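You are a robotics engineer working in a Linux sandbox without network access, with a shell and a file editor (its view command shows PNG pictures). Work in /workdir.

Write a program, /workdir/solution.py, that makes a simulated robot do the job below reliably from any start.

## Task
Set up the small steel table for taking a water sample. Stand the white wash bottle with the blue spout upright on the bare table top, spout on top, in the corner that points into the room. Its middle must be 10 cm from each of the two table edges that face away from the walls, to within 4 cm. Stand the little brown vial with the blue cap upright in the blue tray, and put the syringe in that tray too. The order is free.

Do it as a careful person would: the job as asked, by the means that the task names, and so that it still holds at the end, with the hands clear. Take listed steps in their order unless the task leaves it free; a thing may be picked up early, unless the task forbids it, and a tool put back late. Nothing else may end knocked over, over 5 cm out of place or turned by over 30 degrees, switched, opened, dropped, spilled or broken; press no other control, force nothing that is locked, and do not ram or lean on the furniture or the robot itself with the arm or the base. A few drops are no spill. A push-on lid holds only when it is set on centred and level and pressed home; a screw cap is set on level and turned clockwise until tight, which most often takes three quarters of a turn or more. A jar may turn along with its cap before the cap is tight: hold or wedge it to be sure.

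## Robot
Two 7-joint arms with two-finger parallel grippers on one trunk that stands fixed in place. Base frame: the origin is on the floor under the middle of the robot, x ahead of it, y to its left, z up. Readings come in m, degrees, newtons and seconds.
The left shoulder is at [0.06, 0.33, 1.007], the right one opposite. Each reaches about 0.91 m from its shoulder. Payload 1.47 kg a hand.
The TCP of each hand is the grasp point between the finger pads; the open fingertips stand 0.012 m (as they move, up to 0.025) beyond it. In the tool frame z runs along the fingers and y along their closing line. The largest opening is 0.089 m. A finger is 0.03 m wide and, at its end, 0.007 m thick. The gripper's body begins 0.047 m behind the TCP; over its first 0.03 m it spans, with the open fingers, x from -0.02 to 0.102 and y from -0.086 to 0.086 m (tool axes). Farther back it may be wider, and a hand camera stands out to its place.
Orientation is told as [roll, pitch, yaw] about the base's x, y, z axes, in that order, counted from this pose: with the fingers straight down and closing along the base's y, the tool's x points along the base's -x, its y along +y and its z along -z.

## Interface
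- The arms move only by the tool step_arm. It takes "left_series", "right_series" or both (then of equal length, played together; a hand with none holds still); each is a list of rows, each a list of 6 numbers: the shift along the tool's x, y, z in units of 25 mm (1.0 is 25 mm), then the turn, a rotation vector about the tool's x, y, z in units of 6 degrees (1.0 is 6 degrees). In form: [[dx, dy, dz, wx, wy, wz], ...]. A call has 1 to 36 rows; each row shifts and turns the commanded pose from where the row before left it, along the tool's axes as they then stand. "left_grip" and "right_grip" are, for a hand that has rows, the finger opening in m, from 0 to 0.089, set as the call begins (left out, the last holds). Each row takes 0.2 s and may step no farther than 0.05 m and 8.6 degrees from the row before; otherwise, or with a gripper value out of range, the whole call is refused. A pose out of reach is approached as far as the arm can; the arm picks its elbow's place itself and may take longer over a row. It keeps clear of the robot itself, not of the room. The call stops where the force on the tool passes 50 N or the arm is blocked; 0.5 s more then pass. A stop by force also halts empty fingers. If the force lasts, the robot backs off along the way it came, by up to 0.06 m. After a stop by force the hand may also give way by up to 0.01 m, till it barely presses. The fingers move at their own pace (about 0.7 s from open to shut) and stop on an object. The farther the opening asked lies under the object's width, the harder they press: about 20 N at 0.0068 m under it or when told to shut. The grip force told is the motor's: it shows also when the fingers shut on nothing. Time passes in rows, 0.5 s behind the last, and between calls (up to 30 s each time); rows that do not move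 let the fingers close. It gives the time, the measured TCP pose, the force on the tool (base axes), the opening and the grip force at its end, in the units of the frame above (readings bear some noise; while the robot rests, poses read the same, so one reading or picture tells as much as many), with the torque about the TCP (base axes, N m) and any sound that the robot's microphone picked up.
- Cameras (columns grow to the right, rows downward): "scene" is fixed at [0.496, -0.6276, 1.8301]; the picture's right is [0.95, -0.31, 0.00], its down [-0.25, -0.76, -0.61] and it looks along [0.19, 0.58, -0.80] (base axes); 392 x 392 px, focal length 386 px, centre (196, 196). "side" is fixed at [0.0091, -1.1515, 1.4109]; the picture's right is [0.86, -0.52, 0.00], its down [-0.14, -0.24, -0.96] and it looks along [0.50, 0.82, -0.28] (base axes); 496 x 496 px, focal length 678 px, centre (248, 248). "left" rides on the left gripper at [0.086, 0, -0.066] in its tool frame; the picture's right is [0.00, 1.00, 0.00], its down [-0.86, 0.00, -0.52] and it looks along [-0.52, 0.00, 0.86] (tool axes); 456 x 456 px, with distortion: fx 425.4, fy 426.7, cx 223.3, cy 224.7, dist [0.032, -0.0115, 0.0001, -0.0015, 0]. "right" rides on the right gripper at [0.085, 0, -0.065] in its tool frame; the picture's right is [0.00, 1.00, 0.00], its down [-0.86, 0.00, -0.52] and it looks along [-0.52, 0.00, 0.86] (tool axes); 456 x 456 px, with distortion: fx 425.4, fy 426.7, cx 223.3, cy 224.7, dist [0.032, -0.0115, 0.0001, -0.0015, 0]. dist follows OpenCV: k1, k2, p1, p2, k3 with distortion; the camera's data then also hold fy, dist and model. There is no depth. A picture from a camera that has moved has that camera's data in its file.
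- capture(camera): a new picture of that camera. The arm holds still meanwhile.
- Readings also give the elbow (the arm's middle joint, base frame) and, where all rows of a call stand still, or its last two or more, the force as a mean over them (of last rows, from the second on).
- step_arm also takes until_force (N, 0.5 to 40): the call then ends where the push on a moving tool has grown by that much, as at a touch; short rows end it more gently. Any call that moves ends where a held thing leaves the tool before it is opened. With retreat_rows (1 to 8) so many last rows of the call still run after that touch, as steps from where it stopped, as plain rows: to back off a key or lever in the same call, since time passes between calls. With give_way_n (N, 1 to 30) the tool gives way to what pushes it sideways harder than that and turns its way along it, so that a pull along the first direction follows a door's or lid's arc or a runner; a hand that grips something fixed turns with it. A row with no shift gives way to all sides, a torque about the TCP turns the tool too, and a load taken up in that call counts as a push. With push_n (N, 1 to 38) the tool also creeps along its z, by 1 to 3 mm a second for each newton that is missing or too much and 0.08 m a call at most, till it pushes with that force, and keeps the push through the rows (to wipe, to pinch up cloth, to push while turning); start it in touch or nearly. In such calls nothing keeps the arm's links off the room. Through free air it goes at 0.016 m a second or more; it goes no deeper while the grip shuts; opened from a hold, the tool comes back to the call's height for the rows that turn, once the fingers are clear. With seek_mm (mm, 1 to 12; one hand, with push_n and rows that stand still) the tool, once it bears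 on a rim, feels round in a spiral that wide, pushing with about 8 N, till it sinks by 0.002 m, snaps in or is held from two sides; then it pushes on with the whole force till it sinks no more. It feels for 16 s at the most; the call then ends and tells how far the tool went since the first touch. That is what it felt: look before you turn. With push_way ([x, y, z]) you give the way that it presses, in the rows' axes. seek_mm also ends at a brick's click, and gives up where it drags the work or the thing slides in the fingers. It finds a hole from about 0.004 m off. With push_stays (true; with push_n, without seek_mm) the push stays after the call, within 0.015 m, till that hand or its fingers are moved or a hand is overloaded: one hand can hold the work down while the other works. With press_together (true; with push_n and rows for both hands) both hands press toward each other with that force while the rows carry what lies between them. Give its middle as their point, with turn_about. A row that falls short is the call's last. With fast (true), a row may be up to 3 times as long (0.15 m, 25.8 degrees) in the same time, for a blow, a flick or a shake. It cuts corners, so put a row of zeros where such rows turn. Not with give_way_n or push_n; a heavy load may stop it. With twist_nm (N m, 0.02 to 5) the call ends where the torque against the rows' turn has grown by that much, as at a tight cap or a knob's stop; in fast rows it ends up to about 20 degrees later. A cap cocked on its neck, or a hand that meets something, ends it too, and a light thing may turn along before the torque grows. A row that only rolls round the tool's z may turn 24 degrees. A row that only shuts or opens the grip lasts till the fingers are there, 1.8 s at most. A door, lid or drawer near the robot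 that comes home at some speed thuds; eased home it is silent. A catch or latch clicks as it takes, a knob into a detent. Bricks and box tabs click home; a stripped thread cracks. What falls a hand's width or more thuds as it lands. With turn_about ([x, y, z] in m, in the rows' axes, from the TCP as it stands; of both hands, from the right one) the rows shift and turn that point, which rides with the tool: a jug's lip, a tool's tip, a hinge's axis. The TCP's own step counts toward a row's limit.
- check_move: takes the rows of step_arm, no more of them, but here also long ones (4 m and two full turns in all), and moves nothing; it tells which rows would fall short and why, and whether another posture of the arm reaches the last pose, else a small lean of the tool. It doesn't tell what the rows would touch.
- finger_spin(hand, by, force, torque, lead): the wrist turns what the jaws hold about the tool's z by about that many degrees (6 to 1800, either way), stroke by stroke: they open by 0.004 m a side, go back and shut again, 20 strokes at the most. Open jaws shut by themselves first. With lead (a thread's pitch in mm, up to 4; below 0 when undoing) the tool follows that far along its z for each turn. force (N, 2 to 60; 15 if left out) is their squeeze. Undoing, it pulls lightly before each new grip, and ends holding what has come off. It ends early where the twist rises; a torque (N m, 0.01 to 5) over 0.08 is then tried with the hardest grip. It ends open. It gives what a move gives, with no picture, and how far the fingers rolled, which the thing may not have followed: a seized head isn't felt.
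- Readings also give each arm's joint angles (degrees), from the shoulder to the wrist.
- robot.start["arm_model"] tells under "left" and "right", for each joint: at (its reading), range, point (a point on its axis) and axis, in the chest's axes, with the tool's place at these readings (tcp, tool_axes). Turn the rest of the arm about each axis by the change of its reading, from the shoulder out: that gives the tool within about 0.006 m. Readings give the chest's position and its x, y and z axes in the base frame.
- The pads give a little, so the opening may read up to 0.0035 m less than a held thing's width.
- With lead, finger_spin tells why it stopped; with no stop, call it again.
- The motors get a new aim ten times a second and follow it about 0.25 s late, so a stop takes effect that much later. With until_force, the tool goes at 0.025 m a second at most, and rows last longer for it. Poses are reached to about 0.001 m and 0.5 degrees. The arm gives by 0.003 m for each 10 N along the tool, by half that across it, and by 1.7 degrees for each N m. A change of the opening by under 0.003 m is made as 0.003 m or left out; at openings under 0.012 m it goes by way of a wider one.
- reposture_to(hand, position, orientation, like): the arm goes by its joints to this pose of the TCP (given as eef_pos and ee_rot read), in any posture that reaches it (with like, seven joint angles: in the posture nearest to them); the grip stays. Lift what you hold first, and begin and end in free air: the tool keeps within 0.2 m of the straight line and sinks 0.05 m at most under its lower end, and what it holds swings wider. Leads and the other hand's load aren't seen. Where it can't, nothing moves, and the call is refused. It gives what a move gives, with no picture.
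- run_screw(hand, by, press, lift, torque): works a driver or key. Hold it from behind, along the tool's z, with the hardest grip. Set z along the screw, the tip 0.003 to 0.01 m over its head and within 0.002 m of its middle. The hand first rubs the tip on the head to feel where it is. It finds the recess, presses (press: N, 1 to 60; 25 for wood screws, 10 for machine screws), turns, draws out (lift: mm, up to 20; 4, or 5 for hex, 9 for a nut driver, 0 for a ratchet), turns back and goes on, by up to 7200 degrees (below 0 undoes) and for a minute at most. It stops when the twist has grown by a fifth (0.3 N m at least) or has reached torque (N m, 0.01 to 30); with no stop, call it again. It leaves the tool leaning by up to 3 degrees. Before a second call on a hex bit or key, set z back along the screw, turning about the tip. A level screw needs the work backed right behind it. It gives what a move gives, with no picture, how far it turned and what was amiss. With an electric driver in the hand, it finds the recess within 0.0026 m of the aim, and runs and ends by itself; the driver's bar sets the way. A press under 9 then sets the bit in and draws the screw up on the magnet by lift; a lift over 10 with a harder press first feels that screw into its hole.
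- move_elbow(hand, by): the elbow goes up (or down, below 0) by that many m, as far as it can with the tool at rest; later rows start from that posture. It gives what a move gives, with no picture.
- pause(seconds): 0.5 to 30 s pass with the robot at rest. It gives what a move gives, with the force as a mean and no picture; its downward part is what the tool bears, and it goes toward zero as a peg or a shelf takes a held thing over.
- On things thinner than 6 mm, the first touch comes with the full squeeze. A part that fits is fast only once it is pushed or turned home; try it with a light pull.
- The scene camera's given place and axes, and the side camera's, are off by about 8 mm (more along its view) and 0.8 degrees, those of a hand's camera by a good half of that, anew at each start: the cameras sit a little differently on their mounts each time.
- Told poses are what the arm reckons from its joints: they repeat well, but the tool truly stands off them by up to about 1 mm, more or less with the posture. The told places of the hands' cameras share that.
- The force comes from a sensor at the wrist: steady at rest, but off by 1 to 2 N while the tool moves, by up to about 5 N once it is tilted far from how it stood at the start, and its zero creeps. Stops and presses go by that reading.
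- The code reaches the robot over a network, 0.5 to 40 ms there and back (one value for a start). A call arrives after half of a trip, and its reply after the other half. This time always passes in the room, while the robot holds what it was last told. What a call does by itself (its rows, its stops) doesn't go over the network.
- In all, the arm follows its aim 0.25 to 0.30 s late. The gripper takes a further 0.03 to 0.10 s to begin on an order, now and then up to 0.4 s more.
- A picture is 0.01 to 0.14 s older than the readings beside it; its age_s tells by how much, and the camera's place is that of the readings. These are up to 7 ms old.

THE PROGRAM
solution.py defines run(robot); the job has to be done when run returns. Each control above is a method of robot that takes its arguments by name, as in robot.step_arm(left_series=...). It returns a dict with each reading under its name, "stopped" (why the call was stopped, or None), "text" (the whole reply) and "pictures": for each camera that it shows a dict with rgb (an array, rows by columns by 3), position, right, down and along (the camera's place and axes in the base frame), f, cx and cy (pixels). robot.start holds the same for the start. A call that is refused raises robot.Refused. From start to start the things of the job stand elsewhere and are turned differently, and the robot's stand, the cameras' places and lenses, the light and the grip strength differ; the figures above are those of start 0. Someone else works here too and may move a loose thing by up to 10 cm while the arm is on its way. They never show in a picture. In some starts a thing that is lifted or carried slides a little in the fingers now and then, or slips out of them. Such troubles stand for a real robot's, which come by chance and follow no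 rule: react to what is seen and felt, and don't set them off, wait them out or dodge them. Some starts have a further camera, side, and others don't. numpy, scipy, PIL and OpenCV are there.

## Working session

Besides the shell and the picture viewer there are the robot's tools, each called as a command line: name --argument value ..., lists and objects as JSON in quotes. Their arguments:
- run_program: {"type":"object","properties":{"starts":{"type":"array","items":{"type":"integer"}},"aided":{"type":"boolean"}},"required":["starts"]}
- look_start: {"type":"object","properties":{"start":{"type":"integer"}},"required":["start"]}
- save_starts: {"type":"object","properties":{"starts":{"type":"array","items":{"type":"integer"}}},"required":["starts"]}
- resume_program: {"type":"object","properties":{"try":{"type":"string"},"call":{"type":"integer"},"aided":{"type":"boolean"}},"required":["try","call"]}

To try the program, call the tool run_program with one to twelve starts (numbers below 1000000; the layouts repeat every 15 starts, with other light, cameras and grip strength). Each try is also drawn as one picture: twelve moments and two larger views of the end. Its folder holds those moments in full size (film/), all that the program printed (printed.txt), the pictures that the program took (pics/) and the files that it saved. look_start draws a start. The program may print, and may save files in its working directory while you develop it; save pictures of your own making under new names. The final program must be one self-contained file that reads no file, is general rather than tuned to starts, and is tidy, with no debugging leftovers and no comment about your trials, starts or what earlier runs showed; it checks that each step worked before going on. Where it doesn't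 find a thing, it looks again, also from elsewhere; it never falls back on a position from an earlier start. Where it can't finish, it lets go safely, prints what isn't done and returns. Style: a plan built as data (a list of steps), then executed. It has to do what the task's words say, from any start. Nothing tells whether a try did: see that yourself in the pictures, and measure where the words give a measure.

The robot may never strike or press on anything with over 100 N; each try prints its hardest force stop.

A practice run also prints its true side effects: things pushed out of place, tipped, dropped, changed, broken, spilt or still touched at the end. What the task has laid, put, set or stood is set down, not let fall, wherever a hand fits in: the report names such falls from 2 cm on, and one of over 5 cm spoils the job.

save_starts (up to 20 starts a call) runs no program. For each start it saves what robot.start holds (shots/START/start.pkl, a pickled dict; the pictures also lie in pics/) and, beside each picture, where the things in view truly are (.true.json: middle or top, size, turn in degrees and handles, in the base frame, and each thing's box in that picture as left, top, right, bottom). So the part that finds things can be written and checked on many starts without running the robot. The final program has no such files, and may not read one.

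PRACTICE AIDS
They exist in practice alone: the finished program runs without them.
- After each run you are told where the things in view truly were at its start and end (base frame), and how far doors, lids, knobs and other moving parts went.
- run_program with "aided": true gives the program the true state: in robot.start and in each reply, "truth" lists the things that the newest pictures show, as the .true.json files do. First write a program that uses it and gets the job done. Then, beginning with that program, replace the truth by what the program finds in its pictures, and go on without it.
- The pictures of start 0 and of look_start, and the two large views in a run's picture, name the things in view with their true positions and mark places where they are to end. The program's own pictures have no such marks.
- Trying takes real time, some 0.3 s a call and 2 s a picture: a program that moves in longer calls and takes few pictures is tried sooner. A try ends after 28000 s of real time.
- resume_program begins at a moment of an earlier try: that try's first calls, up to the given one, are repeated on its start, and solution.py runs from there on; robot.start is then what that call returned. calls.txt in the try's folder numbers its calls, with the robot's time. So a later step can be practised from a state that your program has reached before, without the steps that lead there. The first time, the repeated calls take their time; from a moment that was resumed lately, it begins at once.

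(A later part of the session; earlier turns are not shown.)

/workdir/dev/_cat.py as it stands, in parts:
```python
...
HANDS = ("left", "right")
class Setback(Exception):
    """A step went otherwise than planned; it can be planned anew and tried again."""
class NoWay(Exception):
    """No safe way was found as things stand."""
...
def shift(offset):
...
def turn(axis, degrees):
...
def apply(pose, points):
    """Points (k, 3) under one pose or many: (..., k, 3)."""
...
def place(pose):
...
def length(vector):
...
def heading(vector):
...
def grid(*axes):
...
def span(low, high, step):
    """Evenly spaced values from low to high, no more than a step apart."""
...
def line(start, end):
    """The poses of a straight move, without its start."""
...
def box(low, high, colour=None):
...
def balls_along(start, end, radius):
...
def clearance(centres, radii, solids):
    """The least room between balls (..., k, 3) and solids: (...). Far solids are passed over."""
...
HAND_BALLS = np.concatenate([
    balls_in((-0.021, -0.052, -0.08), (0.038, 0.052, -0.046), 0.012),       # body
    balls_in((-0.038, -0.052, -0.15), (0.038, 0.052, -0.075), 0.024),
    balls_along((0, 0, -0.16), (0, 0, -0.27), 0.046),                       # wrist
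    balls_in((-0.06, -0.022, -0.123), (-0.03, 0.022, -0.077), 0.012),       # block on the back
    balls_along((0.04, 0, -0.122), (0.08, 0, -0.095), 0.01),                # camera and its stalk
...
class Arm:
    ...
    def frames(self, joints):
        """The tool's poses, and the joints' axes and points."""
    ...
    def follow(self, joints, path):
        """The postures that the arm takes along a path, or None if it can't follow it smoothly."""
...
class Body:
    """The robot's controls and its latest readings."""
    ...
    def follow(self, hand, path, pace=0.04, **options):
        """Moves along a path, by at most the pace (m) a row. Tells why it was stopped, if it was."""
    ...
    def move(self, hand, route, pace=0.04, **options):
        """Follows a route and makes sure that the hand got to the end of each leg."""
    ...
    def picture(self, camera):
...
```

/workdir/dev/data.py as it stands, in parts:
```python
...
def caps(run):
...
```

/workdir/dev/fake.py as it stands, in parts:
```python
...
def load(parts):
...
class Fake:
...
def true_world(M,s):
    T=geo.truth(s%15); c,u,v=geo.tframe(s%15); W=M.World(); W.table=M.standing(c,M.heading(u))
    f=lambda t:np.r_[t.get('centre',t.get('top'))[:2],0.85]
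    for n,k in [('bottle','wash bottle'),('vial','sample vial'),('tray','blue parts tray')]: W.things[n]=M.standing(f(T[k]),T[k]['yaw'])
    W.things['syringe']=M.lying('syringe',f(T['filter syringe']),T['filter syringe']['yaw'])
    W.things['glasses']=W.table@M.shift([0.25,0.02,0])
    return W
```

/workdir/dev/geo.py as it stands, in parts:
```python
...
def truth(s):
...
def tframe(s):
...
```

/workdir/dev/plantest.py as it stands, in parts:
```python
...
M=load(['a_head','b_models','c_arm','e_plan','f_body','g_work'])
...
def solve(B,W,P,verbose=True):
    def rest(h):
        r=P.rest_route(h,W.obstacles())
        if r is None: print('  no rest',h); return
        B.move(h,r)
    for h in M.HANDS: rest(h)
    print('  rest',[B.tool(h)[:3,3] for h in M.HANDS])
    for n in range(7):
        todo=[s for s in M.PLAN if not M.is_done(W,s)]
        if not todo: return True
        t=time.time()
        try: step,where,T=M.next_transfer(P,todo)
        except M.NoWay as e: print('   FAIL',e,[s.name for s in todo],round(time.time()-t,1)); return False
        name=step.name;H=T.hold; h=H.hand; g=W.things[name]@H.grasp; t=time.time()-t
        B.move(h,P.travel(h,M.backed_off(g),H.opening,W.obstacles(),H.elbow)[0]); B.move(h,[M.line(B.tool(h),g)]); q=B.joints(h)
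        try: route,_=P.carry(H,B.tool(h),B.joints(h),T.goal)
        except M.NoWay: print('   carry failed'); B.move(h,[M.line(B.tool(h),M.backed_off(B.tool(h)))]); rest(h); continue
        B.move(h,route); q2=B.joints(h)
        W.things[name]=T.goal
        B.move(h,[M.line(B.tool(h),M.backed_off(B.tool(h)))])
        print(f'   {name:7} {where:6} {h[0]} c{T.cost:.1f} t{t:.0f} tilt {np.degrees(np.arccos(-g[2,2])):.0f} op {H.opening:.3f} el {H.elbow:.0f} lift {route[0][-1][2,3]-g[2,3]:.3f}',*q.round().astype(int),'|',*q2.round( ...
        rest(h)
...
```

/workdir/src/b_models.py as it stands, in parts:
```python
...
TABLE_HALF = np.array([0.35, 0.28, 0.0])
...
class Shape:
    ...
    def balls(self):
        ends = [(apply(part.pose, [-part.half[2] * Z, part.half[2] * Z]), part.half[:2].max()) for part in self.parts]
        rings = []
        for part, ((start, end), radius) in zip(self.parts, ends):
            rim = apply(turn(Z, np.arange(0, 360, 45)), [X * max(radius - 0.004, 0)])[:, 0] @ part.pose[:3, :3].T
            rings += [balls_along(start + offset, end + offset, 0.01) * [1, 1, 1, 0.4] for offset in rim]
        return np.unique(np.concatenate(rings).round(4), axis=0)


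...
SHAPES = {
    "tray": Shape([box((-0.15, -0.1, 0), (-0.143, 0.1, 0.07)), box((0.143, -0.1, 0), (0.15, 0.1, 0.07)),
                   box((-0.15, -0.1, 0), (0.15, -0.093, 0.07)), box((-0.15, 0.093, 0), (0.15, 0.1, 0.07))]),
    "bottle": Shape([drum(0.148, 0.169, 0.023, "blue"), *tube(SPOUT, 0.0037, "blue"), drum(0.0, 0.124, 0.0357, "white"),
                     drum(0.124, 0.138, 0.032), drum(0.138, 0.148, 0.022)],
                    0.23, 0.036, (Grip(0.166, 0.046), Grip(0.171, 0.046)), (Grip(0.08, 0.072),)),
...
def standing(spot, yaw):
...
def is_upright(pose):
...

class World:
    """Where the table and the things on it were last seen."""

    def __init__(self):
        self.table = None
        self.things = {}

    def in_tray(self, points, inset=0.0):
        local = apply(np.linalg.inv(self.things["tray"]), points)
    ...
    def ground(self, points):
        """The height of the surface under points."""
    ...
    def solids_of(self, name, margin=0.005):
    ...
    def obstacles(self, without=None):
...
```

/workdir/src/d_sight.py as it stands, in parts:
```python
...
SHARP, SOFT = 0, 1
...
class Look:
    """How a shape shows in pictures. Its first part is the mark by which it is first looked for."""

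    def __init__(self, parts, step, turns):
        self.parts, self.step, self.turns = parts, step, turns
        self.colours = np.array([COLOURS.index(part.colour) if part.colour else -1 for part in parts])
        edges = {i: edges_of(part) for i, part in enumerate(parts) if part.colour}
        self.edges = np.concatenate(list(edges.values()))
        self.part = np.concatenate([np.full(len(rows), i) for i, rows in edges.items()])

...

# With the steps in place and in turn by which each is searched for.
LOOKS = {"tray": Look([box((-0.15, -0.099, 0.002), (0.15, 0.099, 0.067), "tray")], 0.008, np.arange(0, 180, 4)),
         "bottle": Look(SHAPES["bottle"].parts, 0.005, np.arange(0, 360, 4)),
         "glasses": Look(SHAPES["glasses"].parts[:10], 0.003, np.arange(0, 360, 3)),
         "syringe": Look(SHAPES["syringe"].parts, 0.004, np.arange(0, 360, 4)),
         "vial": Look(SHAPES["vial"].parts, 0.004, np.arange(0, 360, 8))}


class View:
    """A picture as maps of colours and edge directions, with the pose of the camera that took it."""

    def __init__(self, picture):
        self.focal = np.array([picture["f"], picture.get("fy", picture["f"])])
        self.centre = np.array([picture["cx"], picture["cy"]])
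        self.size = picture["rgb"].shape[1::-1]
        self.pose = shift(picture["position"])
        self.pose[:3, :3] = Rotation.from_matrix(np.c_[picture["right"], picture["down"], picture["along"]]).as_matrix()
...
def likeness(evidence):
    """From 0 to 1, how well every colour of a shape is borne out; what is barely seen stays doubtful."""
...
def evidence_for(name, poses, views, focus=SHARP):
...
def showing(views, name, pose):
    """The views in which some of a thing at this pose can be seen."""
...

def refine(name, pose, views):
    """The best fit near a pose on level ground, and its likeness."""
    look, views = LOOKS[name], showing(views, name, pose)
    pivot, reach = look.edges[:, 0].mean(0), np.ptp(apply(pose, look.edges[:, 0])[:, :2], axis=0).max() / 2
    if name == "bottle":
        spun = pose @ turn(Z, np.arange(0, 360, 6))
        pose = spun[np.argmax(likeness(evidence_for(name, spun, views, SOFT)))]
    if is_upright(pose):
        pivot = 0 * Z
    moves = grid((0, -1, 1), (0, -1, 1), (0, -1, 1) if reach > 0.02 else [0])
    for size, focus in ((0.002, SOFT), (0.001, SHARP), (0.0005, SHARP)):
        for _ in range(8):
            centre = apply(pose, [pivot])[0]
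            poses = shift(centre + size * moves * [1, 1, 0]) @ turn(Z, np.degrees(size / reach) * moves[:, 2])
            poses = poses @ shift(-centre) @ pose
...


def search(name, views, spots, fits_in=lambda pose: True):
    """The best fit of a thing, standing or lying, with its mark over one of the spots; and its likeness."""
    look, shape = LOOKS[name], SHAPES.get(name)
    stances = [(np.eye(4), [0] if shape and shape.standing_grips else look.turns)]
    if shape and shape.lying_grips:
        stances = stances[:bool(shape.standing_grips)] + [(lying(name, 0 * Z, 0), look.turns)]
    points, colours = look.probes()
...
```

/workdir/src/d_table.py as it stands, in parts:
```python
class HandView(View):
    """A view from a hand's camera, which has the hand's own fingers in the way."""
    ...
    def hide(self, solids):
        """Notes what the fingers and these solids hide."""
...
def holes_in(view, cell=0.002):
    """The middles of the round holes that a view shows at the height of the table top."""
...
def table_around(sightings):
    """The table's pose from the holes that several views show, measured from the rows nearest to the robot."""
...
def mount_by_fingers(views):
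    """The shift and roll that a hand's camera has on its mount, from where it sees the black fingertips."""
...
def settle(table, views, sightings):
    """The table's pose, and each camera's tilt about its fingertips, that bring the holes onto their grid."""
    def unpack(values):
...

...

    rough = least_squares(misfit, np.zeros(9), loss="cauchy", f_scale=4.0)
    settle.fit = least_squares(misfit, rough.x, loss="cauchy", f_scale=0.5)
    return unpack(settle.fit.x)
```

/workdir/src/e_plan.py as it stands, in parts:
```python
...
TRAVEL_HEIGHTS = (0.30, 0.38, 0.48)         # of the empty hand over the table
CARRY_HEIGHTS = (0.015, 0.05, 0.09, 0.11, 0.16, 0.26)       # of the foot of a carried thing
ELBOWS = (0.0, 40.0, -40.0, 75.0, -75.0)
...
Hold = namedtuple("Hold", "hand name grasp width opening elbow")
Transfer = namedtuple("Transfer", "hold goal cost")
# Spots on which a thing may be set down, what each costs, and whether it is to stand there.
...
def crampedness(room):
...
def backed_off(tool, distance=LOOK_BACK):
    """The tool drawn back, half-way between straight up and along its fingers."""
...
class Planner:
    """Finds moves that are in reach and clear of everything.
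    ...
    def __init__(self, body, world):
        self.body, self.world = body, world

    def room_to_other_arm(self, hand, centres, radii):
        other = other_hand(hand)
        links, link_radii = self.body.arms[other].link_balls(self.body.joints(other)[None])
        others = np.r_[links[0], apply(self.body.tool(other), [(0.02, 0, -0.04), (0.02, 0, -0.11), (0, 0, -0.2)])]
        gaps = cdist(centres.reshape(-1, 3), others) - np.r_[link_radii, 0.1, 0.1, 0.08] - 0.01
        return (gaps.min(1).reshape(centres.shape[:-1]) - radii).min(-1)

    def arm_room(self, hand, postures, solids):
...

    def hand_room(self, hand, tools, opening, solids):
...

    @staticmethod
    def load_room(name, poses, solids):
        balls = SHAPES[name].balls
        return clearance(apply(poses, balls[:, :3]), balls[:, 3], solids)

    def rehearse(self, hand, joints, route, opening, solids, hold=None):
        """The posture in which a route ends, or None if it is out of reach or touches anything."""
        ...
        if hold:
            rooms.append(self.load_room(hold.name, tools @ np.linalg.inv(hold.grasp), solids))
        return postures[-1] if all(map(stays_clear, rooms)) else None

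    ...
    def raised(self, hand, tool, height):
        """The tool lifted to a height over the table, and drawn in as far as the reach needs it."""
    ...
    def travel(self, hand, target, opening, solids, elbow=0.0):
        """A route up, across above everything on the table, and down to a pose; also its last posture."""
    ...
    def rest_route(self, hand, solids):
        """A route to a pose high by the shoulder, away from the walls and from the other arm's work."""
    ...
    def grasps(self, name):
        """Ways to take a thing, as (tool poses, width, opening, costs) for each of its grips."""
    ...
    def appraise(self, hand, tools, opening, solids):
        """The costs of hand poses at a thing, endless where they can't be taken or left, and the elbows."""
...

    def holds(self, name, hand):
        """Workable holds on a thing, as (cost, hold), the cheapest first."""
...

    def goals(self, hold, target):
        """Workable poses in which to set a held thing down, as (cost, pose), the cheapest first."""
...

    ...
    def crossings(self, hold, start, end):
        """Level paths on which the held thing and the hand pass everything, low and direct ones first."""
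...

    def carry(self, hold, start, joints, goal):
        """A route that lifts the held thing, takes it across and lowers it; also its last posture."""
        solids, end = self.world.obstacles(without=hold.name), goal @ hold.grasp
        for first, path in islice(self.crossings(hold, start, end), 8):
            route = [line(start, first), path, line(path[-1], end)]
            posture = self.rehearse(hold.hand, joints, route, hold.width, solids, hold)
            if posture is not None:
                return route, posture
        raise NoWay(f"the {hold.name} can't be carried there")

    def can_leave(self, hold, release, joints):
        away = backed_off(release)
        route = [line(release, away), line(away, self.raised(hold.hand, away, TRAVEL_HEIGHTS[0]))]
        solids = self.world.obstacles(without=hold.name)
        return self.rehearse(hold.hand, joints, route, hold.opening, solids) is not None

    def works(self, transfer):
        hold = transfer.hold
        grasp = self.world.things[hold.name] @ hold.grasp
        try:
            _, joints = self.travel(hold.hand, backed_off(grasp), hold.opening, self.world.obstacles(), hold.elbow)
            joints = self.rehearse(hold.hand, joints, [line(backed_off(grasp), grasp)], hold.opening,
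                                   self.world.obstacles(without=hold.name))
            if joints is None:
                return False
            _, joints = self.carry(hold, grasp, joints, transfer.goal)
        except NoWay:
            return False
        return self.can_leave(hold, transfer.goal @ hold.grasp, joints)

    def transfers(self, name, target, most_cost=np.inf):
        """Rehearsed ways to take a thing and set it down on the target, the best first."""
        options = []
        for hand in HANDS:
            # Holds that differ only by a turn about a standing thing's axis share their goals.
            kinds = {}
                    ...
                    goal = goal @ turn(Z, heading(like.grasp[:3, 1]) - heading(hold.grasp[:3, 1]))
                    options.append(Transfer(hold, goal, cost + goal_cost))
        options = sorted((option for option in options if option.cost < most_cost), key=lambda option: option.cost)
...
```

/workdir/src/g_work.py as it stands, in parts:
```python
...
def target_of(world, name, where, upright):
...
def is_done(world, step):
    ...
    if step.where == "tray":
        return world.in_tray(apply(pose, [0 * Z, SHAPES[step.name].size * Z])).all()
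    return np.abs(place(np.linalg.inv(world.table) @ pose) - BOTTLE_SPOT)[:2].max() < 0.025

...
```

```bash
cd /workdir && grep -h -B2 "touch at" runs/007_start{2,3,4,5,6,10,12}/printed.txt | grep -v -e '^--' -e truth | cut -c1-125 | sed 's/stopped in row/row/; s/the force on the tool.*//' | head -50; sed -n 1,60p runs/007_start2/printed.txt | grep -A22 "TRANSFER bottle" | cut -c1-200
```

```text
    #44 t54.5 right {'until_force': 3.0} w 0.0158 g 25.1 F [-0.2, -0.4, 1.2] row 15 (right hand): the force on the
   touch at [-0.      0.0007  0.0009]
    #74 t88.4 left {'until_force': 3.0} w 0.0264 g 25.9 F [0.2, 0.1, 0.6] row 8 (left hand): 
   touch at [ 0.0005 -0.0013  0.0103]
    #137 t150.6 right {'until_force': 3.0} w 0.0452 g 26.0 F [-0.6, -0.8, -4.1] row 13 (right hand): the force on 
   touch at [-0.0002 -0.0007  0.0006]
    #42 t54.1 left {'until_force': 3.0} w 0.0161 g 21.7 F [0.6, 0.4, -0.1] row 14 (left hand): the force on the to
   touch at [0.0008 0.0003 0.0002]
    #73 t89.6 left {'until_force': 3.0} w 0.0264 g 20.7 F [0.9, 0.8, -0.7] row 14 (left hand): the force on the to
   touch at [-0.0003 -0.0009  0.001 ]
    #104 t121.8 right {'until_force': 3.0} w 0.0456 g 21.2 F [0.0, -0.6, -3.7] row 14 (right hand): the force on t
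   touch at [ 0.      0.0007 -0.    ]
    #43 t53.9 right {'until_force': 3.0} w 0.016 g 24.7 F [-0.2, -0.2, 0.1] row 14 (right hand): the force on the 
   touch at [0.0004 0.     0.0018]
    #73 t86.8 left {'until_force': 3.0} w 0.0265 g 24.5 F [-0.2, -0.1, 0.5] row 13 (left hand): the force on the t
   touch at [-0.0001 -0.0002  0.0027]
    #43 t55.0 left {'until_force': 3.0} w 0.0157 g 27.8 F [-0.5, -0.6, 0.6] row 15 (left hand): the force on the t
   touch at [ 0.0004 -0.0004  0.0005]
    #74 t90.5 left {'until_force': 3.0} w 0.0265 g 27.9 F [-0.5, -0.4, 0.9] row 15 (left hand): the force on the t
   touch at [-0.0003 -0.0006 -0.0001]
    #106 t128.6 right {'until_force': 3.0} w 0.0461 g 27.8 F [0.7, 0.1, -2.9] row 14 (right hand): the force on th
   touch at [ 0.0005 -0.0003  0.0007]
    #45 t59.0 left {'until_force': 3.0} w 0.016 g 27.2 F [-0.3, -0.3, 1.5] row 15 (left hand): the force on the to
   touch at [ 0.0016  0.0001 -0.0008]
    #76 t97.1 right {'until_force': 3.0} w 0.0265 g 27.9 F [-0.6, -0.6, 0.6] row 15 (right hand): the force on the
   touch at [0.0004 0.0005 0.0001]
    #107 t132.3 right {'until_force': 3.0} w 0.0455 g 27.5 F [-0.4, -0.9, -3.6] row 15 (right hand): the force on 
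   touch at [0.0001 0.0004 0.0003]
    #43 t56.1 left {'until_force': 3.0} w 0.0156 g 27.8 F [-0.1, 0.2, 0.2] row 15 (left hand): the force on the to
   touch at [ 0.0005 -0.0007  0.0001]
    #74 t93.2 left {'until_force': 3.0} w 0.0264 g 27.6 F [-0.5, 0.9, 0.3] row 14 (left hand): the force on the to
   touch at [0.     0.0007 0.0003]
    #105 t128.7 right {'until_force': 3.0} w 0.0455 g 27.4 F [1.0, 1.5, -6.6] row 15 (right hand): the force on th
   touch at [ 0.0004  0.0002 -0.0004]
    #42 t60.0 left {'until_force': 3.0} w 0.0262 g 27.3 F [-0.4, -0.8, 0.8] row 16 (left hand): the force on the t
   touch at [-0.0001 -0.0001 -0.001 ]
    #74 t96.2 right {'until_force': 3.0} w 0.0454 g 26.8 F [0.2, -0.9, -1.2] row 4 (right hand): the force on the 
   touch at [-0.0009  0.0006  0.0166]
    #105 t140.2 left {'until_force': 3.0} w 0.0157 g 27.4 F [0.2, 0.9, -0.4] row 12 (left hand): the force on the 
   touch at [-0.0003  0.0003  0.0045]
    #136 t175.5 left {'until_force': 3.0} w 0.016 g 27.8 F [-0.9, -1.1, 1.6] row 15 (left hand): the force on the 
   touch at [-0.0002 -0.0001  0.0002]
TRANSFER bottle corner right 0.67 tilt 80.0
    #85 t100.3 right {'right_grip': 0.076} w 0.0759 g 0.0 F [0.0, -0.2, 0.2]  
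    #95 t110.8 right {'until_force': 8.0} w 0.0759 g 0.0 F [-0.6, -0.9, 0.0]  
    #98 t112.6 right {'right_grip': 0.0} w 0.0452 g 25.5 F [-0.8, 0.0, 0.3]  
      truth bottle [0.7, -0.232, 0.965] -42.0 0 [0.85, 1.08]
    #102 t114.4 right {} w 0.0076 g 26.0 F [-0.5, -0.6, 0.3] stopped in row 1 (right hand): the held thing left the tool; the commanded pose is now the measured one 
      truth bottle [0.699, -0.232, 0.965] -41.0 0 [0.85, 1.08]
SETBACK the right hand didn't get there: stopped in row 1 (right hand): the held thing left the tool; the commanded pose is now the measured one
    #108 t117.6 right {'right_grip': 0.076} w 0.0759 g 0.1 F [-0.8, -1.0, 0.2]  
      truth bottle [0.699, -0.231, 0.965] -41.0 0 [0.85, 1.08]
    #115 t127.1 right {'right_grip': 0.089} w 0.0888 g 0.1 F [0.0, -0.1, 0.1]  
TRANSFER bottle corner right 0.45 tilt 70.0
    #117 t129.5 right {'right_grip': 0.076} w 0.0759 g 0.0 F [-0.1, -0.1, 0.1]  
    #127 t140.0 right {'until_force': 8.0} w 0.0759 g 0.1 F [-0.9, -0.9, 0.3]  
    #130 t141.8 right {'right_grip': 0.0} w 0.0452 g 26.2 F [-0.6, -0.2, 0.3]  
      truth bottle [0.699, -0.233, 0.978] -41.0 0 [0.863, 1.093]
      truth bottle [0.447, 0.019, 0.98] -15.0 0 [0.865, 1.095]
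    #137 t150.6 right {'until_force': 3.0} w 0.0452 g 26.0 F [-0.6, -0.8, -4.1] stopped in row 13 (right hand): the force on the tool changed by as much as was asked; the commanded pose now lies on th
   touch at [-0.0002 -0.0007  0.0006]
      truth bottle [0.447, 0.018, 0.965] -15.0 0 [0.85, 1.08]
    #139 t151.6 right {'right_grip': 0.076} w 0.0756 g 0.1 F [-0.4, -0.5, -0.1]  
      truth bottle [0.446, 0.019, 0.965] -15.0 0 [0.85, 1.08]
    #148 t163.3 right {'right_grip': 0.089} w 0.0888 g 0.1 F [0.0, -0.3, 0.0]  
real 291
```

```bash
cd /workdir && python3 - <<'E'
p='/workdir/src/d_sight.py'; s=open(p).read()
old=s[s.index("def refine(name, pose, views):"):s.index("def search(name")]
new='''def spun(name, pose, views):
    """The pose turned about its own axis till most of its outline is borne out; as it is, if in doubt."""
    poses = pose @ turn(Z, np.arange(0, 360, 6))
    seen, borne = evidence_for(name, poses, views, SOFT).sum(-1)
    return poses[np.argmax(borne - 0.3 * seen + 2.0 * (np.arange(len(poses)) == 0))]


def refine(name, pose, views):
    """The best fit near a pose on level ground, and its likeness."""
    look, views = LOOKS[name], showing(views, name, pose)
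    points = look.edges[:, 0]
    reach = np.ptp(apply(pose, points)[:, :2], axis=0).max() / 2
    pivot = 0 * Z if is_upright(pose) else points.mean(0)
    moves = grid((0, -1, 1), (0, -1, 1), (0, -1, 1) if reach > 0.02 else [0])
    for size, focus in ((0.002, SOFT), (0.001, SHARP), (0.0005, SHARP)):
        if look.has_nose and size > 0.0005:
            pose = spun(name, pose, views)
        for _ in range(8):
            centre = apply(pose, [pivot])[0]
            poses = shift(centre + size * moves * [1, 1, 0]) @ turn(Z, np.degrees(size / reach) * moves[:, 2])
            poses = poses @ shift(-centre) @ pose
            fits = likeness(evidence_for(name, poses, views, focus))
            pose = poses[np.argmax(fits)]
            if np.argmax(fits) == 0:
                break
    return pose, fits.max()


'''
s=s.replace(old,new)
s=s.replace('''    def __init__(self, parts, step, turns):
        self.parts, self.step, self.turns = parts, step, turns
''','''    def __init__(self, parts, step, turn_step, whole_turn=360, has_nose=False):
        self.parts, self.step, self.has_nose = parts, step, has_nose
        self.turns = np.arange(0, whole_turn, turn_step)
''')
old=s[s.index("# With the steps in place"):s.index("class View:")]
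s=s.replace(old,'''# With the steps in place and in turn by which each is searched for.
LOOKS = {"tray": Look([box((-0.15, -0.099, 0.002), (0.15, 0.099, 0.067), "tray")], 0.008, 4, whole_turn=180),
         "bottle": Look(SHAPES["bottle"].parts, 0.005, 4, has_nose=True),
         "glasses": Look(SHAPES["glasses"].parts[:10], 0.003, 3),
         "syringe": Look(SHAPES["syringe"].parts, 0.004, 4),
         "vial": Look(SHAPES["vial"].parts, 0.004, 8)}


''')
s=s.replace('''def search(name, views, spots, fits_in=lambda pose: True):''','''def search(name, views, spots, fits_in):''')
s=s.replace('''    look, shape = LOOKS[name], SHAPES.get(name)
    stances = [(np.eye(4), [0] if shape and shape.standing_grips else look.turns)]
    if shape and shape.lying_grips:
''','''    look, shape = LOOKS[name], SHAPES[name]
    stances = [(np.eye(4), [0] if shape.standing_grips else look.turns)]
    if shape.lying_grips:
''')
open(p,'w').write(s)

p='/workdir/src/d_table.py'; s=open(p).read()
s=s.replace('''    settle.fit = least_squares(misfit, rough.x, loss="cauchy", f_scale=0.5)
    return unpack(settle.fit.x)
''','''    return unpack(least_squares(misfit, rough.x, loss="cauchy", f_scale=0.5).x)
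''')
s+='''SURE, PLAUSIBLE, GONE = 0.55, 0.38, 0.22        # likenesses
IN_PLAIN_VIEW = 45                              # length of outline


class Sight:
    """Keeps the world up to date from pictures."""

    def __init__(self, body, world):
        self.body, self.world = body, world
        self.mounts = {hand: np.eye(4) for hand in HANDS}

    def view(self, hand):
        view = HandView(self.body.picture(hand), hand, self.body.tool(hand), self.body.opening(hand))
        view.pose = view.told @ self.mounts[hand]
        return view

    def find_table(self, views):
        self.world.table = table_around([holes_in(view) for view in views])
        return self.world.table is not None

    def calibrate(self, views):
        """Finds how the hands' cameras sit on their mounts, and with that the table's true place."""
        for hand in HANDS:
            own = [view for view in views if view.hand == hand]
            if own:
                self.mounts[hand] = mount_by_fingers(own)
        for view in views:
            view.pose = view.told @ self.mounts[view.hand]
        sightings = [holes_in(view) for view in views]
        table = table_around(sightings)
        if table is None:
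            raise NoWay("the table top wasn't seen from above")
        self.world.table, tilts = settle(table, views, sightings)
        for hand in HANDS:
            self.mounts[hand] = self.mounts[hand] @ tilts[hand]
        for view in views:
            view.pose = view.told @ self.mounts[view.hand]

    def screen(self, name, views):
        """Notes in the views what the other things hide, and gives their solids."""
        others = [other for other in self.world.things if other not in (name, "glasses")]
        solids = [solid for other in others for solid in self.world.solids_of(other, 0.0)]
        for view in views:
            view.hide(solids)
        return solids

    def find(self, name, views, within=np.inf):
        """Looks for a thing where it was, then around that place. Notes the best fit and gives its likeness."""
        world, step = self.world, LOOKS[name].step
        others, last = self.screen(name, views), world.things.get(name)
        pose, fit = (None, 0.0) if last is None else refine(name, last, views)
        if fit < SURE or length(place(pose) - place(last)) > 0.008:
            spots = apply(world.table, grid(*(span(-half, half, step) for half in TABLE_HALF)))
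            if last is not None:
                spots = spots[length(spots - place(last)) < within]
            if name != "tray":
                spots[:, 2] = world.ground(spots)
            pose, fit = max((pose, fit + 0.03), search(name, views, spots, lambda at: room_around(name, at, others) > -0.008),
                            key=lambda found: found[1])
        if fit >= PLAUSIBLE:
            world.things[name] = pose
        return fit

    def shows(self, name, view):
        self.screen(name, [view])
        return evidence_for(name, self.world.things[name][None], [view])[0].sum() > IN_PLAIN_VIEW

    def check_others(self, name, view):
        """Makes sure that the other things in plain view are still where they were."""
        for other, pose in self.world.things.items():
            if other != name and self.shows(other, view) and refine(other, pose, [view])[1] < GONE:
                raise Setback(f"the {other} isn't where it was")

    def check(self, name, view, leeway):
        """Makes sure that a thing is where it should be, if the view shows that place, and notes just where."""
        if self.shows(name, view):
            before = ends(name, self.world.things[name])
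            if self.find(name, [view], 0.2) < PLAUSIBLE or length(ends(name, self.world.things[name]) - before).max() > leeway:
                raise Setback(f"the {name} isn't where it should be")


'''
open(p,'w').write(s)

p='/workdir/src/b_models.py'; s=open(p).read()
s=s.replace('''class World:''','''def ends(name, pose):
    return apply(pose, [0 * Z, SHAPES[name].size * Z])


def room_around(name, poses, solids):
    balls = SHAPES[name].balls
    return clearance(apply(poses, balls[:, :3]), balls[:, 3], solids)


class World:''')
s=s.replace('''        ends = [(apply(part.pose, [-part.half[2] * Z, part.half[2] * Z]), part.half[:2].max()) for part in self.parts]
        rings = []
        for part, ((start, end), radius) in zip(self.parts, ends):
            rim = apply(turn(Z, np.arange(0, 360, 45)), [X * max(radius - 0.004, 0)])[:, 0] @ part.pose[:3, :3].T
            rings += [balls_along(start + offset, end + offset, 0.01) * [1, 1, 1, 0.4] for offset in rim]
        return np.unique(np.concatenate(rings).round(4), axis=0)
''','''        """Small balls just under the thing's surface."""
        centres = []
        for part in self.parts:
            inner = np.maximum(part.half - 0.004, 0)
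            if part.cylinder:
                around, along = grid(np.arange(0, 360, 45), span(-part.half[2], part.half[2], 0.012)).T
                points = turn(Z, around)[:, :3, 0] * inner + along[:, None] * Z
            else:
                points = grid(*(span(-half, half, 0.015) for half in inner))
            centres.append(apply(part.pose, points))
        return np.insert(np.unique(np.concatenate(centres).round(4), axis=0), 3, 0.004, axis=1)
''')
open(p,'w').write(s)

p='/workdir/src/e_plan.py'; s=open(p).read()
s=s.replace('''    @staticmethod
    def load_room(name, poses, solids):
        balls = SHAPES[name].balls
        return clearance(apply(poses, balls[:, :3]), balls[:, 3], solids)

''','').replace('self.load_room(','room_around(')
s=s.replace('np.r_[link_radii, 0.1, 0.1, 0.08] - 0.01','np.r_[link_radii, 0.1, 0.1, 0.08] - 0.05')
s=s.replace('CARRY_HEIGHTS = (0.015, 0.05, 0.09, 0.11, 0.16, 0.26)       #','CARRY_HEIGHTS = (0.025, 0.06, 0.1, 0.12, 0.16, 0.26)        #')
s=s.replace('"Transfer", "hold goal cost"','"Transfer", "hold goal target cost"').replace('Transfer(hold, goal, cost + goal_cost)','Transfer(hold, goal, target, cost + goal_cost)')
s=s.replace('''        self.body, self.world = body, world

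''','''        self.body, self.world = body, world
        self.failures = []          # (hand, tool pose) of grasps that went wrong

''',1)
old=s[s.index("    def holds(self, name, hand):"):s.index("    def goals(self")]
new='''    def room_to_enter(self, hand, name, tools, opening):
        """The room between the open hand and the thing itself, on the way in to these grasps."""
        way_in = np.stack([backed_off(tools, back) for back in (0, 0.02, 0.045)])
        return self.hand_room(hand, way_in, opening, self.world.solids_of(name, 0.003)).min(0)

    def mistrust(self, hand, tools):
        """A cost for grasps like those that went wrong."""
        return sum(1.5 * (length(place(tools) - place(failed)) < 0.04) * (tools[:, :3, 2] @ failed[:3, 2] > 0.95)
                   for used, failed in self.failures if used == hand)

    def holds(self, name, hand):
        """Workable holds on a thing, as (cost, hold), the cheapest first."""
        others, itself = self.world.obstacles(without=name), self.world.solids_of(name, 0.003)
        inverse = np.linalg.inv(self.world.things[name])
        found = []
        for tools, width, opening, costs in self.grasps(name):
            keep = self.room_to_enter(hand, name, tools, opening) > 0
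            tools, costs = tools[keep], costs[keep]
            palm_room = clearance(apply(tools, HAND_BALLS[:, :3]), HAND_BALLS[:, 3], itself)
            more, elbows = self.appraise(hand, tools, opening, others)
            costs = costs + more + crampedness(2 * palm_room) + self.mistrust(hand, tools)
            found += [(cost, Hold(hand, name, inverse @ tool, width, opening, elbow))
                      for cost, tool, elbow in zip(costs, tools, elbows) if np.isfinite(cost)]
        return sorted(found, key=lambda entry: entry[0])

'''
s=s.replace(old,new)
old=s[s.index("    def carry(self, hold"):s.index("    def transfers(self")]
new='''    def carry(self, hold, start, joints, goal):
        """A route that lifts the held thing, takes it across and lowers it where the hand can leave it; or None."""
        solids, end = self.world.obstacles(without=hold.name), goal @ hold.grasp
        away = backed_off(end)
        leave = [line(end, away), line(away, self.raised(hold.hand, away, TRAVEL_HEIGHTS[0]))]
        for first, path in islice(self.crossings(hold, start, end), 8):
            route = [line(start, first), path, line(path[-1], end)]
            posture = self.rehearse(hold.hand, joints, route, hold.width, solids, hold)
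            if posture is not None:
                return None if self.rehearse(hold.hand, posture, leave, hold.opening, solids) is None else route
        return None

    def grasp_and_carry(self, hold, start, joints, goals):
        """From a pose before a thing: the first of the goals that it can be carried to, and the route."""
        grasp = self.world.things[hold.name] @ hold.grasp
        joints = self.rehearse(hold.hand, joints, [line(start, grasp)], hold.opening,
                               self.world.obstacles(without=hold.name))
        if joints is not None and self.room_to_enter(hold.hand, hold.name, grasp, hold.opening) > 0:
            for goal in goals:
                route = self.carry(hold, grasp, joints, goal)
                if route:
                    return goal, route
        raise NoWay(f"the {hold.name} can't be taken and carried like that")

    def works(self, transfer):
        hold = transfer.hold
        before = backed_off(self.world.things[hold.name] @ hold.grasp)
        try:
            _, joints = self.travel(hold.hand, before, hold.opening, self.world.obstacles(), hold.elbow)
            self.grasp_and_carry(hold, before, joints, [transfer.goal])
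        except NoWay:
            return False
        return True

'''
s=s.replace(old,new)
open(p,'w').write(s)

p='/workdir/src/g_work.py'; s=open(p).read()
s=s.replace("world.in_tray(apply(pose, [0 * Z, SHAPES[step.name].size * Z])).all()","\"tray\" in world.things and world.in_tray(ends(step.name, pose)).all()")
open(p,'w').write(s)

p='/workdir/dev/plantest.py'; s=open(p).read()
s=s.replace('''        try: route,_=P.carry(H,B.tool(h),B.joints(h),T.goal)
        except M.NoWay: print(''','''        route=P.carry(H,B.tool(h),B.joints(h),T.goal)
        if not route: print(''')
open(p,'w').write(s)
p='/workdir/dev/fake.py'; s=open(p).read()
s=s.replace("W.things['glasses']=W.table@M.shift([0.25,0.02,0])","""g=geo.truth(3).get('safety glasses') or {}
    W.things['glasses']=W.table@GL(M)""").replace("    g=geo.truth(3).get('safety glasses') or {}\n","")
s+='''
def GL(M):
    import data
    t=[k for k in data.caps('007_start3') if 'glasses' in k['truth']][0]['truth']['glasses']; c,u,v=geo.tframe(3)
    return np.linalg.inv(M.standing(c,M.heading(u)))@M.standing(np.r_[t['centre'][:2],0.85],t['yaw']+180)
'''
open(p,'w').write(s)
E
grep -h "truth glasses" runs/007_start*/printed.txt; cd dev; (python3 plantest.py 0 1 2 3 4 5 6 7 > pt1.txt 2>&1 &); python3 plantest.py 8 9 10 11 12 13 14 > pt2.txt 2>&1; sleep 45; cat pt1.txt pt2.txt | cut -c1-130
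```

```text
      truth glasses [0.98, -0.145, 0.872] 135.0 0 [0.847, 0.897]
      truth glasses [1.028, -0.155, 0.872] 135.0 0 [0.847, 0.897]
      truth glasses [1.057, -0.067, 0.872] 135.0 0 [0.847, 0.897]
      truth glasses [0.983, -0.039, 0.872] 135.0 0 [0.847, 0.897]
      truth glasses [0.931, -0.193, 0.872] 135.0 0 [0.847, 0.897]
      truth glasses [0.951, -0.174, 0.872] 135.0 0 [0.847, 0.897]
      truth glasses [1.069, -0.126, 0.872] 135.0 0 [0.847, 0.897]
      truth glasses [1.06, -0.064, 0.872] 135.0 0 [0.847, 0.897]
      truth glasses [1.028, -0.097, 0.872] 135.0 0 [0.847, 0.897]
      truth glasses [0.975, -0.102, 0.872] 135.0 0 [0.847, 0.897]
      truth glasses [0.964, -0.231, 0.872] 135.0 0 [0.847, 0.897]
      truth glasses [0.666, -0.795, 0.872] 90.0 0 [0.847, 0.897]
start 0  rest [array([0.268, 0.21 , 1.307]), array([ 0.296, -0.371,  1.307])]
   syringe tray   r c0.8 t3 tilt 20 op 0.046 el 0 lift 0.096 32 27 2 100 19 39 -54 | 33 55 -20 56 11 52 18
   vial    tray   l c2.2 t3 tilt 30 op 0.057 el 0 lift 0.099 43 37 -2 87 -11 27 20 | 22 54 4 59 0 38 -6
   bottle  corner l c0.4 t2 tilt 40 op 0.076 el 0 lift 0.025 45 42 -1 64 -7 34 12 | 37 -10 2 136 15 15 -18
start 1  rest [array([0.285, 0.248, 1.307]), array([ 0.3  , -0.33 ,  1.307])]
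   vial    tray   l c1.2 t5 tilt 40 op 0.057 el 0 lift 0.099 10 36 -1 80 23 97 -148 | 32 64 -31 51 38 31 -14
   bottle  corner r c0.4 t2 tilt 70 op 0.076 el 0 lift 0.025 16 44 -28 87 -25 -21 41 | 63 5 -25 147 -10 -42 8
   FAIL nothing that is left to do can be reached safely ['syringe'] 16.8
start 2  rest [array([0.268, 0.21 , 1.307]), array([ 0.296, -0.372,  1.307])]
   syringe tray   r c0.6 t4 tilt 20 op 0.046 el 0 lift 0.096 39 46 1 72 8 44 -23 | 29 48 -7 66 10 46 -10
   vial    tray   l c1.0 t4 tilt 20 op 0.057 el 0 lift 0.099 46 18 -1 112 -5 30 12 | 21 44 2 69 13 52 -45
   bottle  corner r c0.5 t2 tilt 40 op 0.076 el 0 lift 0.025 10 9 -1 114 -12 18 16 | 32 -15 10 140 14 15 -14
start 3  rest [array([0.268, 0.21 , 1.307]), array([ 0.296, -0.372,  1.307])]
   syringe tray   l c0.3 t3 tilt 20 op 0.046 el 0 lift 0.096 41 10 1 127 14 25 -30 | 26 49 -16 66 9 47 13
   vial    tray   l c0.7 t2 tilt 40 op 0.057 el 0 lift 0.099 32 53 5 65 26 28 -44 | 20 55 -6 60 27 27 -31
   bottle  corner l c0.9 t2 tilt 80 op 0.076 el 0 lift 0.025 47 48 0 86 8 -34 -6 | 32 4 -1 161 -16 -65 4
start 4  rest [array([0.244, 0.176, 1.307]), array([ 0.286, -0.412,  1.307])]
   syringe tray   r c1.0 t2 tilt 20 op 0.046 el 0 lift 0.096 29 13 2 123 14 26 -31 | 30 54 -9 58 4 49 9
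   vial    tray   l c1.1 t3 tilt 20 op 0.057 el 0 lift 0.099 30 2 0 133 5 25 -11 | 23 43 -1 71 11 48 -29
   bottle  corner r c0.4 t1 tilt 40 op 0.076 el 0 lift 0.025 -6 34 1 78 6 29 -10 | 13 -26 25 148 15 17 -4
start 5  rest [array([0.286, 0.248, 1.307]), array([ 0.3  , -0.33 ,  1.307])]
   syringe tray   l c2.0 t2 tilt 31 op 0.046 el 0 lift 0.096 14 46 0 67 -27 84 141 | 7 57 20 57 -38 42 54
   vial    tray   l c0.3 t2 tilt 30 op 0.057 el 0 lift 0.099 27 16 0 122 -2 13 2 | 12 51 -3 64 7 36 -8
   bottle  corner r c0.4 t1 tilt 70 op 0.076 el 0 lift 0.025 1 36 -3 98 -2 -24 3 | 17 5 24 147 -5 -41 1
start 6  rest [array([0.268, 0.21 , 1.307]), array([ 0.296, -0.372,  1.307])]
   syringe tray   l c1.3 t3 tilt 20 op 0.046 el 0 lift 0.096 22 30 0 90 14 76 -143 | 41 53 -31 65 21 49 13
   vial    tray   r c0.6 t3 tilt 30 op 0.057 el 0 lift 0.099 44 21 3 112 19 18 -30 | 31 52 -10 61 16 38 -13
   bottle  corner r c0.3 t1 tilt 40 op 0.076 el 0 lift 0.025 1 27 1 88 9 25 -14 | 20 -15 23 139 24 16 -21
start 7  rest [array([0.268, 0.21 , 1.307]), array([ 0.296, -0.372,  1.307])]
   syringe tray   l c0.1 t5 tilt 10 op 0.046 el 0 lift 0.096 14 10 1 122 10 41 -50 | 30 44 1 70 0 56 0
   vial    tray   r c0.2 t3 tilt 20 op 0.057 el 0 lift 0.099 15 2 0 134 9 25 -18 | 20 17 5 113 1 30 -6
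   bottle  corner r c0.6 t2 tilt 40 op 0.076 el 0 lift 0.100 16 42 -2 63 -22 39 36 | 29 -15 14 140 17 15 -16
start 8  rest [array([0.244, 0.176, 1.307]), array([ 0.286, -0.412,  1.307])]
   syringe tray   l c1.6 t3 tilt 20 op 0.046 el 0 lift 0.096 54 12 -2 122 -23 32 57 | 25 51 -5 61 2 48 6
   vial    tray   l c1.0 t3 tilt 30 op 0.057 el 0 lift 0.099 42 27 1 104 7 19 -12 | 23 50 -11 65 11 35 -3
   bottle  corner r c1.0 t1 tilt 80 op 0.076 el 0 lift 0.025 -4 44 1 93 17 -38 -12 | 13 2 32 164 16 -67 -5
start 9  rest [array([0.3  , 0.33 , 1.307]), array([ 0.06 , -0.63 ,  1.307])]
   syringe tray   r c0.2 t3 tilt 10 op 0.046 el 0 lift 0.096 7 46 0 67 -9 62 61 | -14 8 -1 126 0 37 -1
   vial    tray   r c0.3 t3 tilt 0 op 0.057 el 0 lift 0.099 14 -30 0 156 0 54 -6 | -6 16 -20 108 7 57 1
   bottle  corner r c1.3 t2 tilt 30 op 0.076 el 0 lift 0.025 -39 -13 0 120 -1 103 -1 | -20 -15 22 120 5 103 -1
start 10  rest [array([0.268, 0.21 , 1.307]), array([ 0.296, -0.372,  1.307])]
   syringe tray   l c0.2 t4 tilt 0 op 0.046 el 0 lift 0.096 34 16 0 112 0 52 -65 | 23 44 -11 67 8 69 -33
   vial    tray   l c0.0 t3 tilt 30 op 0.057 el 0 lift 0.099 39 35 0 91 2 24 -3 | 19 43 -7 78 9 30 -6
   bottle  corner r c0.5 t1 tilt 70 op 0.076 el 0 lift 0.025 21 46 -26 82 -26 -18 41 | 93 0 -35 152 39 -46 -18
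start 11  rest [array([0.268, 0.21 , 1.307]), array([ 0.296, -0.372,  1.307])]
   syringe tray   l c0.5 t3 tilt 10 op 0.046 el -40 lift 0.096 32 37 -35 88 11 61 85 | 26 46 -11 67 8 57 0
   vial    tray   l c0.2 t3 tilt 20 op 0.057 el 0 lift 0.099 36 0 0 136 4 24 -7 | 19 47 -9 65 10 48 -6
   bottle  corner r c0.6 t1 tilt 80 op 0.076 el 0 lift 0.025 0 43 1 94 12 -38 -9 | 12 8 28 157 -5 -63 -2
start 12  rest [array([0.285, 0.248, 1.307]), array([ 0.3  , -0.33 ,  1.307])]
   vial    tray   l c0.1 t10 tilt 20 op 0.057 el 0 lift 0.099 20 -1 0 137 -5 24 10 | 19 47 0 66 -2 48 5
   bottle  corner r c0.8 t4 tilt 80 op 0.076 el 0 lift 0.025 13 51 0 79 18 -31 -14 | 18 14 24 147 -3 -60 -5
   syringe table  l c2.2 t16 tilt 16 op 0.046 el -40 lift 0.021 23 45 -33 77 13 53 -47 | 35 54 -48 63 28 90 54
   syringe tray   l c2.2 t2 tilt 30 op 0.046 el 0 lift 0.096 19 25 -3 103 -37 51 100 | 8 59 13 52 -27 42 28
start 13  rest [array([0.268, 0.21 , 1.307]), array([ 0.296, -0.372,  1.307])]
   syringe tray   l c1.8 t2 tilt 19 op 0.046 el -40 lift 0.096 44 21 -37 114 -3 37 -4 | 29 54 -18 58 11 52 -47
   vial    tray   l c0.4 t3 tilt 30 op 0.057 el 0 lift 0.099 34 16 -1 121 -9 14 13 | 19 49 -9 67 0 35 15
   bottle  corner l c0.6 t2 tilt 40 op 0.076 el 0 lift 0.025 43 11 1 111 13 19 -17 | 41 -20 -3 145 12 16 -17
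start 14  rest [array([0.268, 0.21 , 1.307]), array([ 0.296, -0.372,  1.307])]
   bottle  corner l c0.6 t6 tilt 40 op 0.076 el 0 lift 0.025 39 18 -2 101 -13 22 19 | 38 -10 2 136 15 15 -18
   vial    tray   r c0.6 t5 tilt 30 op 0.057 el 0 lift 0.099 17 31 3 98 17 24 -31 | 25 55 -3 57 9 39 -12
   syringe tray   l c3.8 t2 tilt 31 op 0.046 el -40 lift 0.096 47 26 -38 113 -16 25 46 | 19 59 0 53 10 38 -35
```

```bash
cd /workdir/dev && cat > dbg.py <<'E'
from plantest import *
s=1; R=Fake(M,s); B=M.Body(R); W=true_world(M,s); P=M.Planner(B,W)
for h in M.HANDS: B.move(h,P.rest_route(h,W.obstacles()))
I=np.linalg.inv(W.table)
for n,p in W.things.items(): print(n,(I@p)[:3,3],M.heading((I@p)[:3,0 if M.is_upright(p) else 2]).round())
for h in M.HANDS:
    H=P.holds('syringe',h); print(h,len(H))
    for c,hold in H[:10]:
        g=W.things['syringe']@hold.grasp
        try: _,q=P.travel(h,M.backed_off(g),hold.opening,W.obstacles(),hold.elbow); tr=q.round()
        except M.NoWay: tr=None
        print(f'{c:.1f}',(I@g)[:3,2],(I@g)[:3,0],hold.opening,hold.elbow,'travel',tr,[len(P.goals(hold,M.target_of(W,'syringe',w,False))) for w in('tray','table')])
E
python3 dbg.py; python3 - <<'E'
import pickle,cv2,numpy as np
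d=pickle.load(open('/workdir/shots/1/start.pkl','rb'))
cv2.imwrite('/workdir/dev/v.png',np.hstack([cv2.resize(d['pictures'][c]['rgb'][:,:,::-1],(600,600)) for c in('scene','side')]))
E
```

```text
bottle [ 0.298 -0.182  0.   ] 147.0
vial [-0.285 -0.083  0.   ] 72.0
tray [-0.001  0.156  0.   ] 77.0
syringe [-0.173  0.169  0.011] -173.0
glasses [0.245 0.039 0.   ] 0.0
left 198
0.2 [-0.  0. -1.] [0.993 0.122 0.   ] 0.046 0.0 travel None [0, 289]
0.2 [-0.  0. -1.] [0.993 0.122 0.   ] 0.046 0.0 travel None [0, 272]
0.4 [-0.017  0.138 -0.99 ] [ 0.993  0.122 -0.   ] 0.046 0.0 travel [  7.  41.  -0.  63.  -7.  72. -29.] [0, 262]
0.6 [-0.  0. -1.] [0.993 0.122 0.   ] 0.034 0.0 travel None [0, 289]
0.6 [-0.017  0.138 -0.99 ] [ 0.993  0.122 -0.   ] 0.046 0.0 travel [  6.  37.  -0.  69.  -7.  70. -30.] [0, 263]
0.6 [ 0.156  0.157 -0.975] [0.98  0.096 0.172] 0.046 0.0 travel [  5.  33.  -0.  78.  -1.  56. -33.] [0, 264]
0.6 [ 0.172  0.021 -0.985] [0.977 0.12  0.174] 0.046 0.0 travel None [0, 269]
0.6 [-0.  0. -1.] [0.993 0.122 0.   ] 0.034 0.0 travel None [0, 272]
0.7 [ 0.172  0.021 -0.985] [0.977 0.12  0.174] 0.046 -40.0 travel None [0, 267]
0.8 [ 0.  0. -1.] [-0.993 -0.122  0.   ] 0.046 0.0 travel None [0, 284]
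right 0
```

View /workdir/dev/v.png

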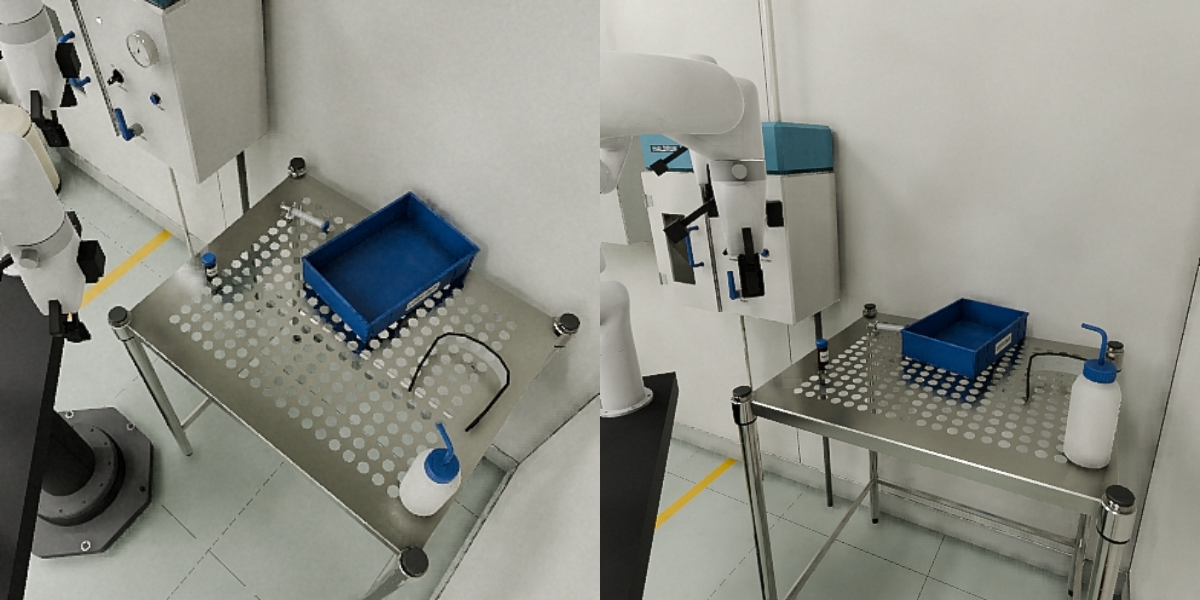

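```bash
cd /workdir/dev && cat > dbg.py <<'E'
from plantest import *
s=1; R=Fake(M,s); B=M.Body(R); W=true_world(M,s); P=M.Planner(B,W)
for h in M.HANDS: B.move(h,P.rest_route(h,W.obstacles()))
I=np.linalg.inv(W.table); h='left'; arm=B.arms[h]; print('shoulder',M.apply(I,[arm.shoulder]))
H=P.holds('syringe',h); T=M.target_of(W,'syringe','tray',False); seen=set()
for c,hold in H:
    g=W.things['syringe']@hold.grasp; key=(I@g)[:3,[0,2]].round(2).tobytes()
    if key in seen: continue
    seen.add(key); G=P.goals(hold,T)
    if not G: continue
    out=[]
    for height in M.TRAVEL_HEIGHTS:
        tg=M.backed_off(g); above=P.raised(h,tg,height); (q,),(good,)=arm.solve(above[None],hold.elbow); Q=arm.follow(q,M.line(above,tg)) if good else None
        out.append('bad' if Q is None else f"{P.arm_room(h,Q,W.obstacles()).min():.3f}/{P.hand_room(h,arm.frames(Q)[0],hold.opening,W.obstacles()).min():.3f}")
    print(f'{c:.1f}',(I@g)[:3,2],hold.opening,hold.elbow,len(G),round(G[0][0],1),out,P.works(M.Transfer(hold,G[0][1],T,0)))
print(len(seen))
E
python3 dbg.py
```

```text
shoulder [[-0.741 -0.284  0.157]]
2.0 [ 0.496  0.061 -0.866] 0.046 -40.0 3 1.9 ['-0.029/0.050', '-0.039/0.039', '-0.047/-0.008'] False
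2.1 [ 0.482  0.181 -0.858] 0.046 -40.0 5 1.8 ['-0.019/0.039', '-0.022/0.039', '-0.032/0.003'] False
3.7 [ 0.467  0.298 -0.832] 0.034 -40.0 2 1.3 ['0.004/0.048', '0.002/0.048', '-0.008/0.036'] False
3.8 [ 0.511 -0.059 -0.858] 0.046 -40.0 3 1.7 ['-0.036/0.045', '-0.055/0.014', '-0.069/-0.027'] False
3.8 [ 0.467  0.298 -0.832] 0.034 -40.0 1 3.6 ['0.004/0.048', '0.002/0.048', '-0.008/0.036'] False
4.4 [ 0.625  0.184 -0.759] 0.046 0.0 6 1.3 ['-0.039/0.005', '-0.044/0.005', '-0.051/-0.010'] False
4.5 [ 0.638  0.078 -0.766] 0.046 -40.0 5 1.1 ['-0.038/0.003', '-0.043/0.003', '-0.056/-0.027'] False
6.0 [ 0.525 -0.176 -0.832] 0.034 -75.0 7 1.9 ['-0.050/0.032', '-0.069/-0.005', '-0.081/-0.043'] False
7.6 [ 0.612  0.288 -0.736] 0.034 0.0 6 1.1 ['-0.023/0.008', '-0.031/0.008', '-0.036/0.008'] False
44
```

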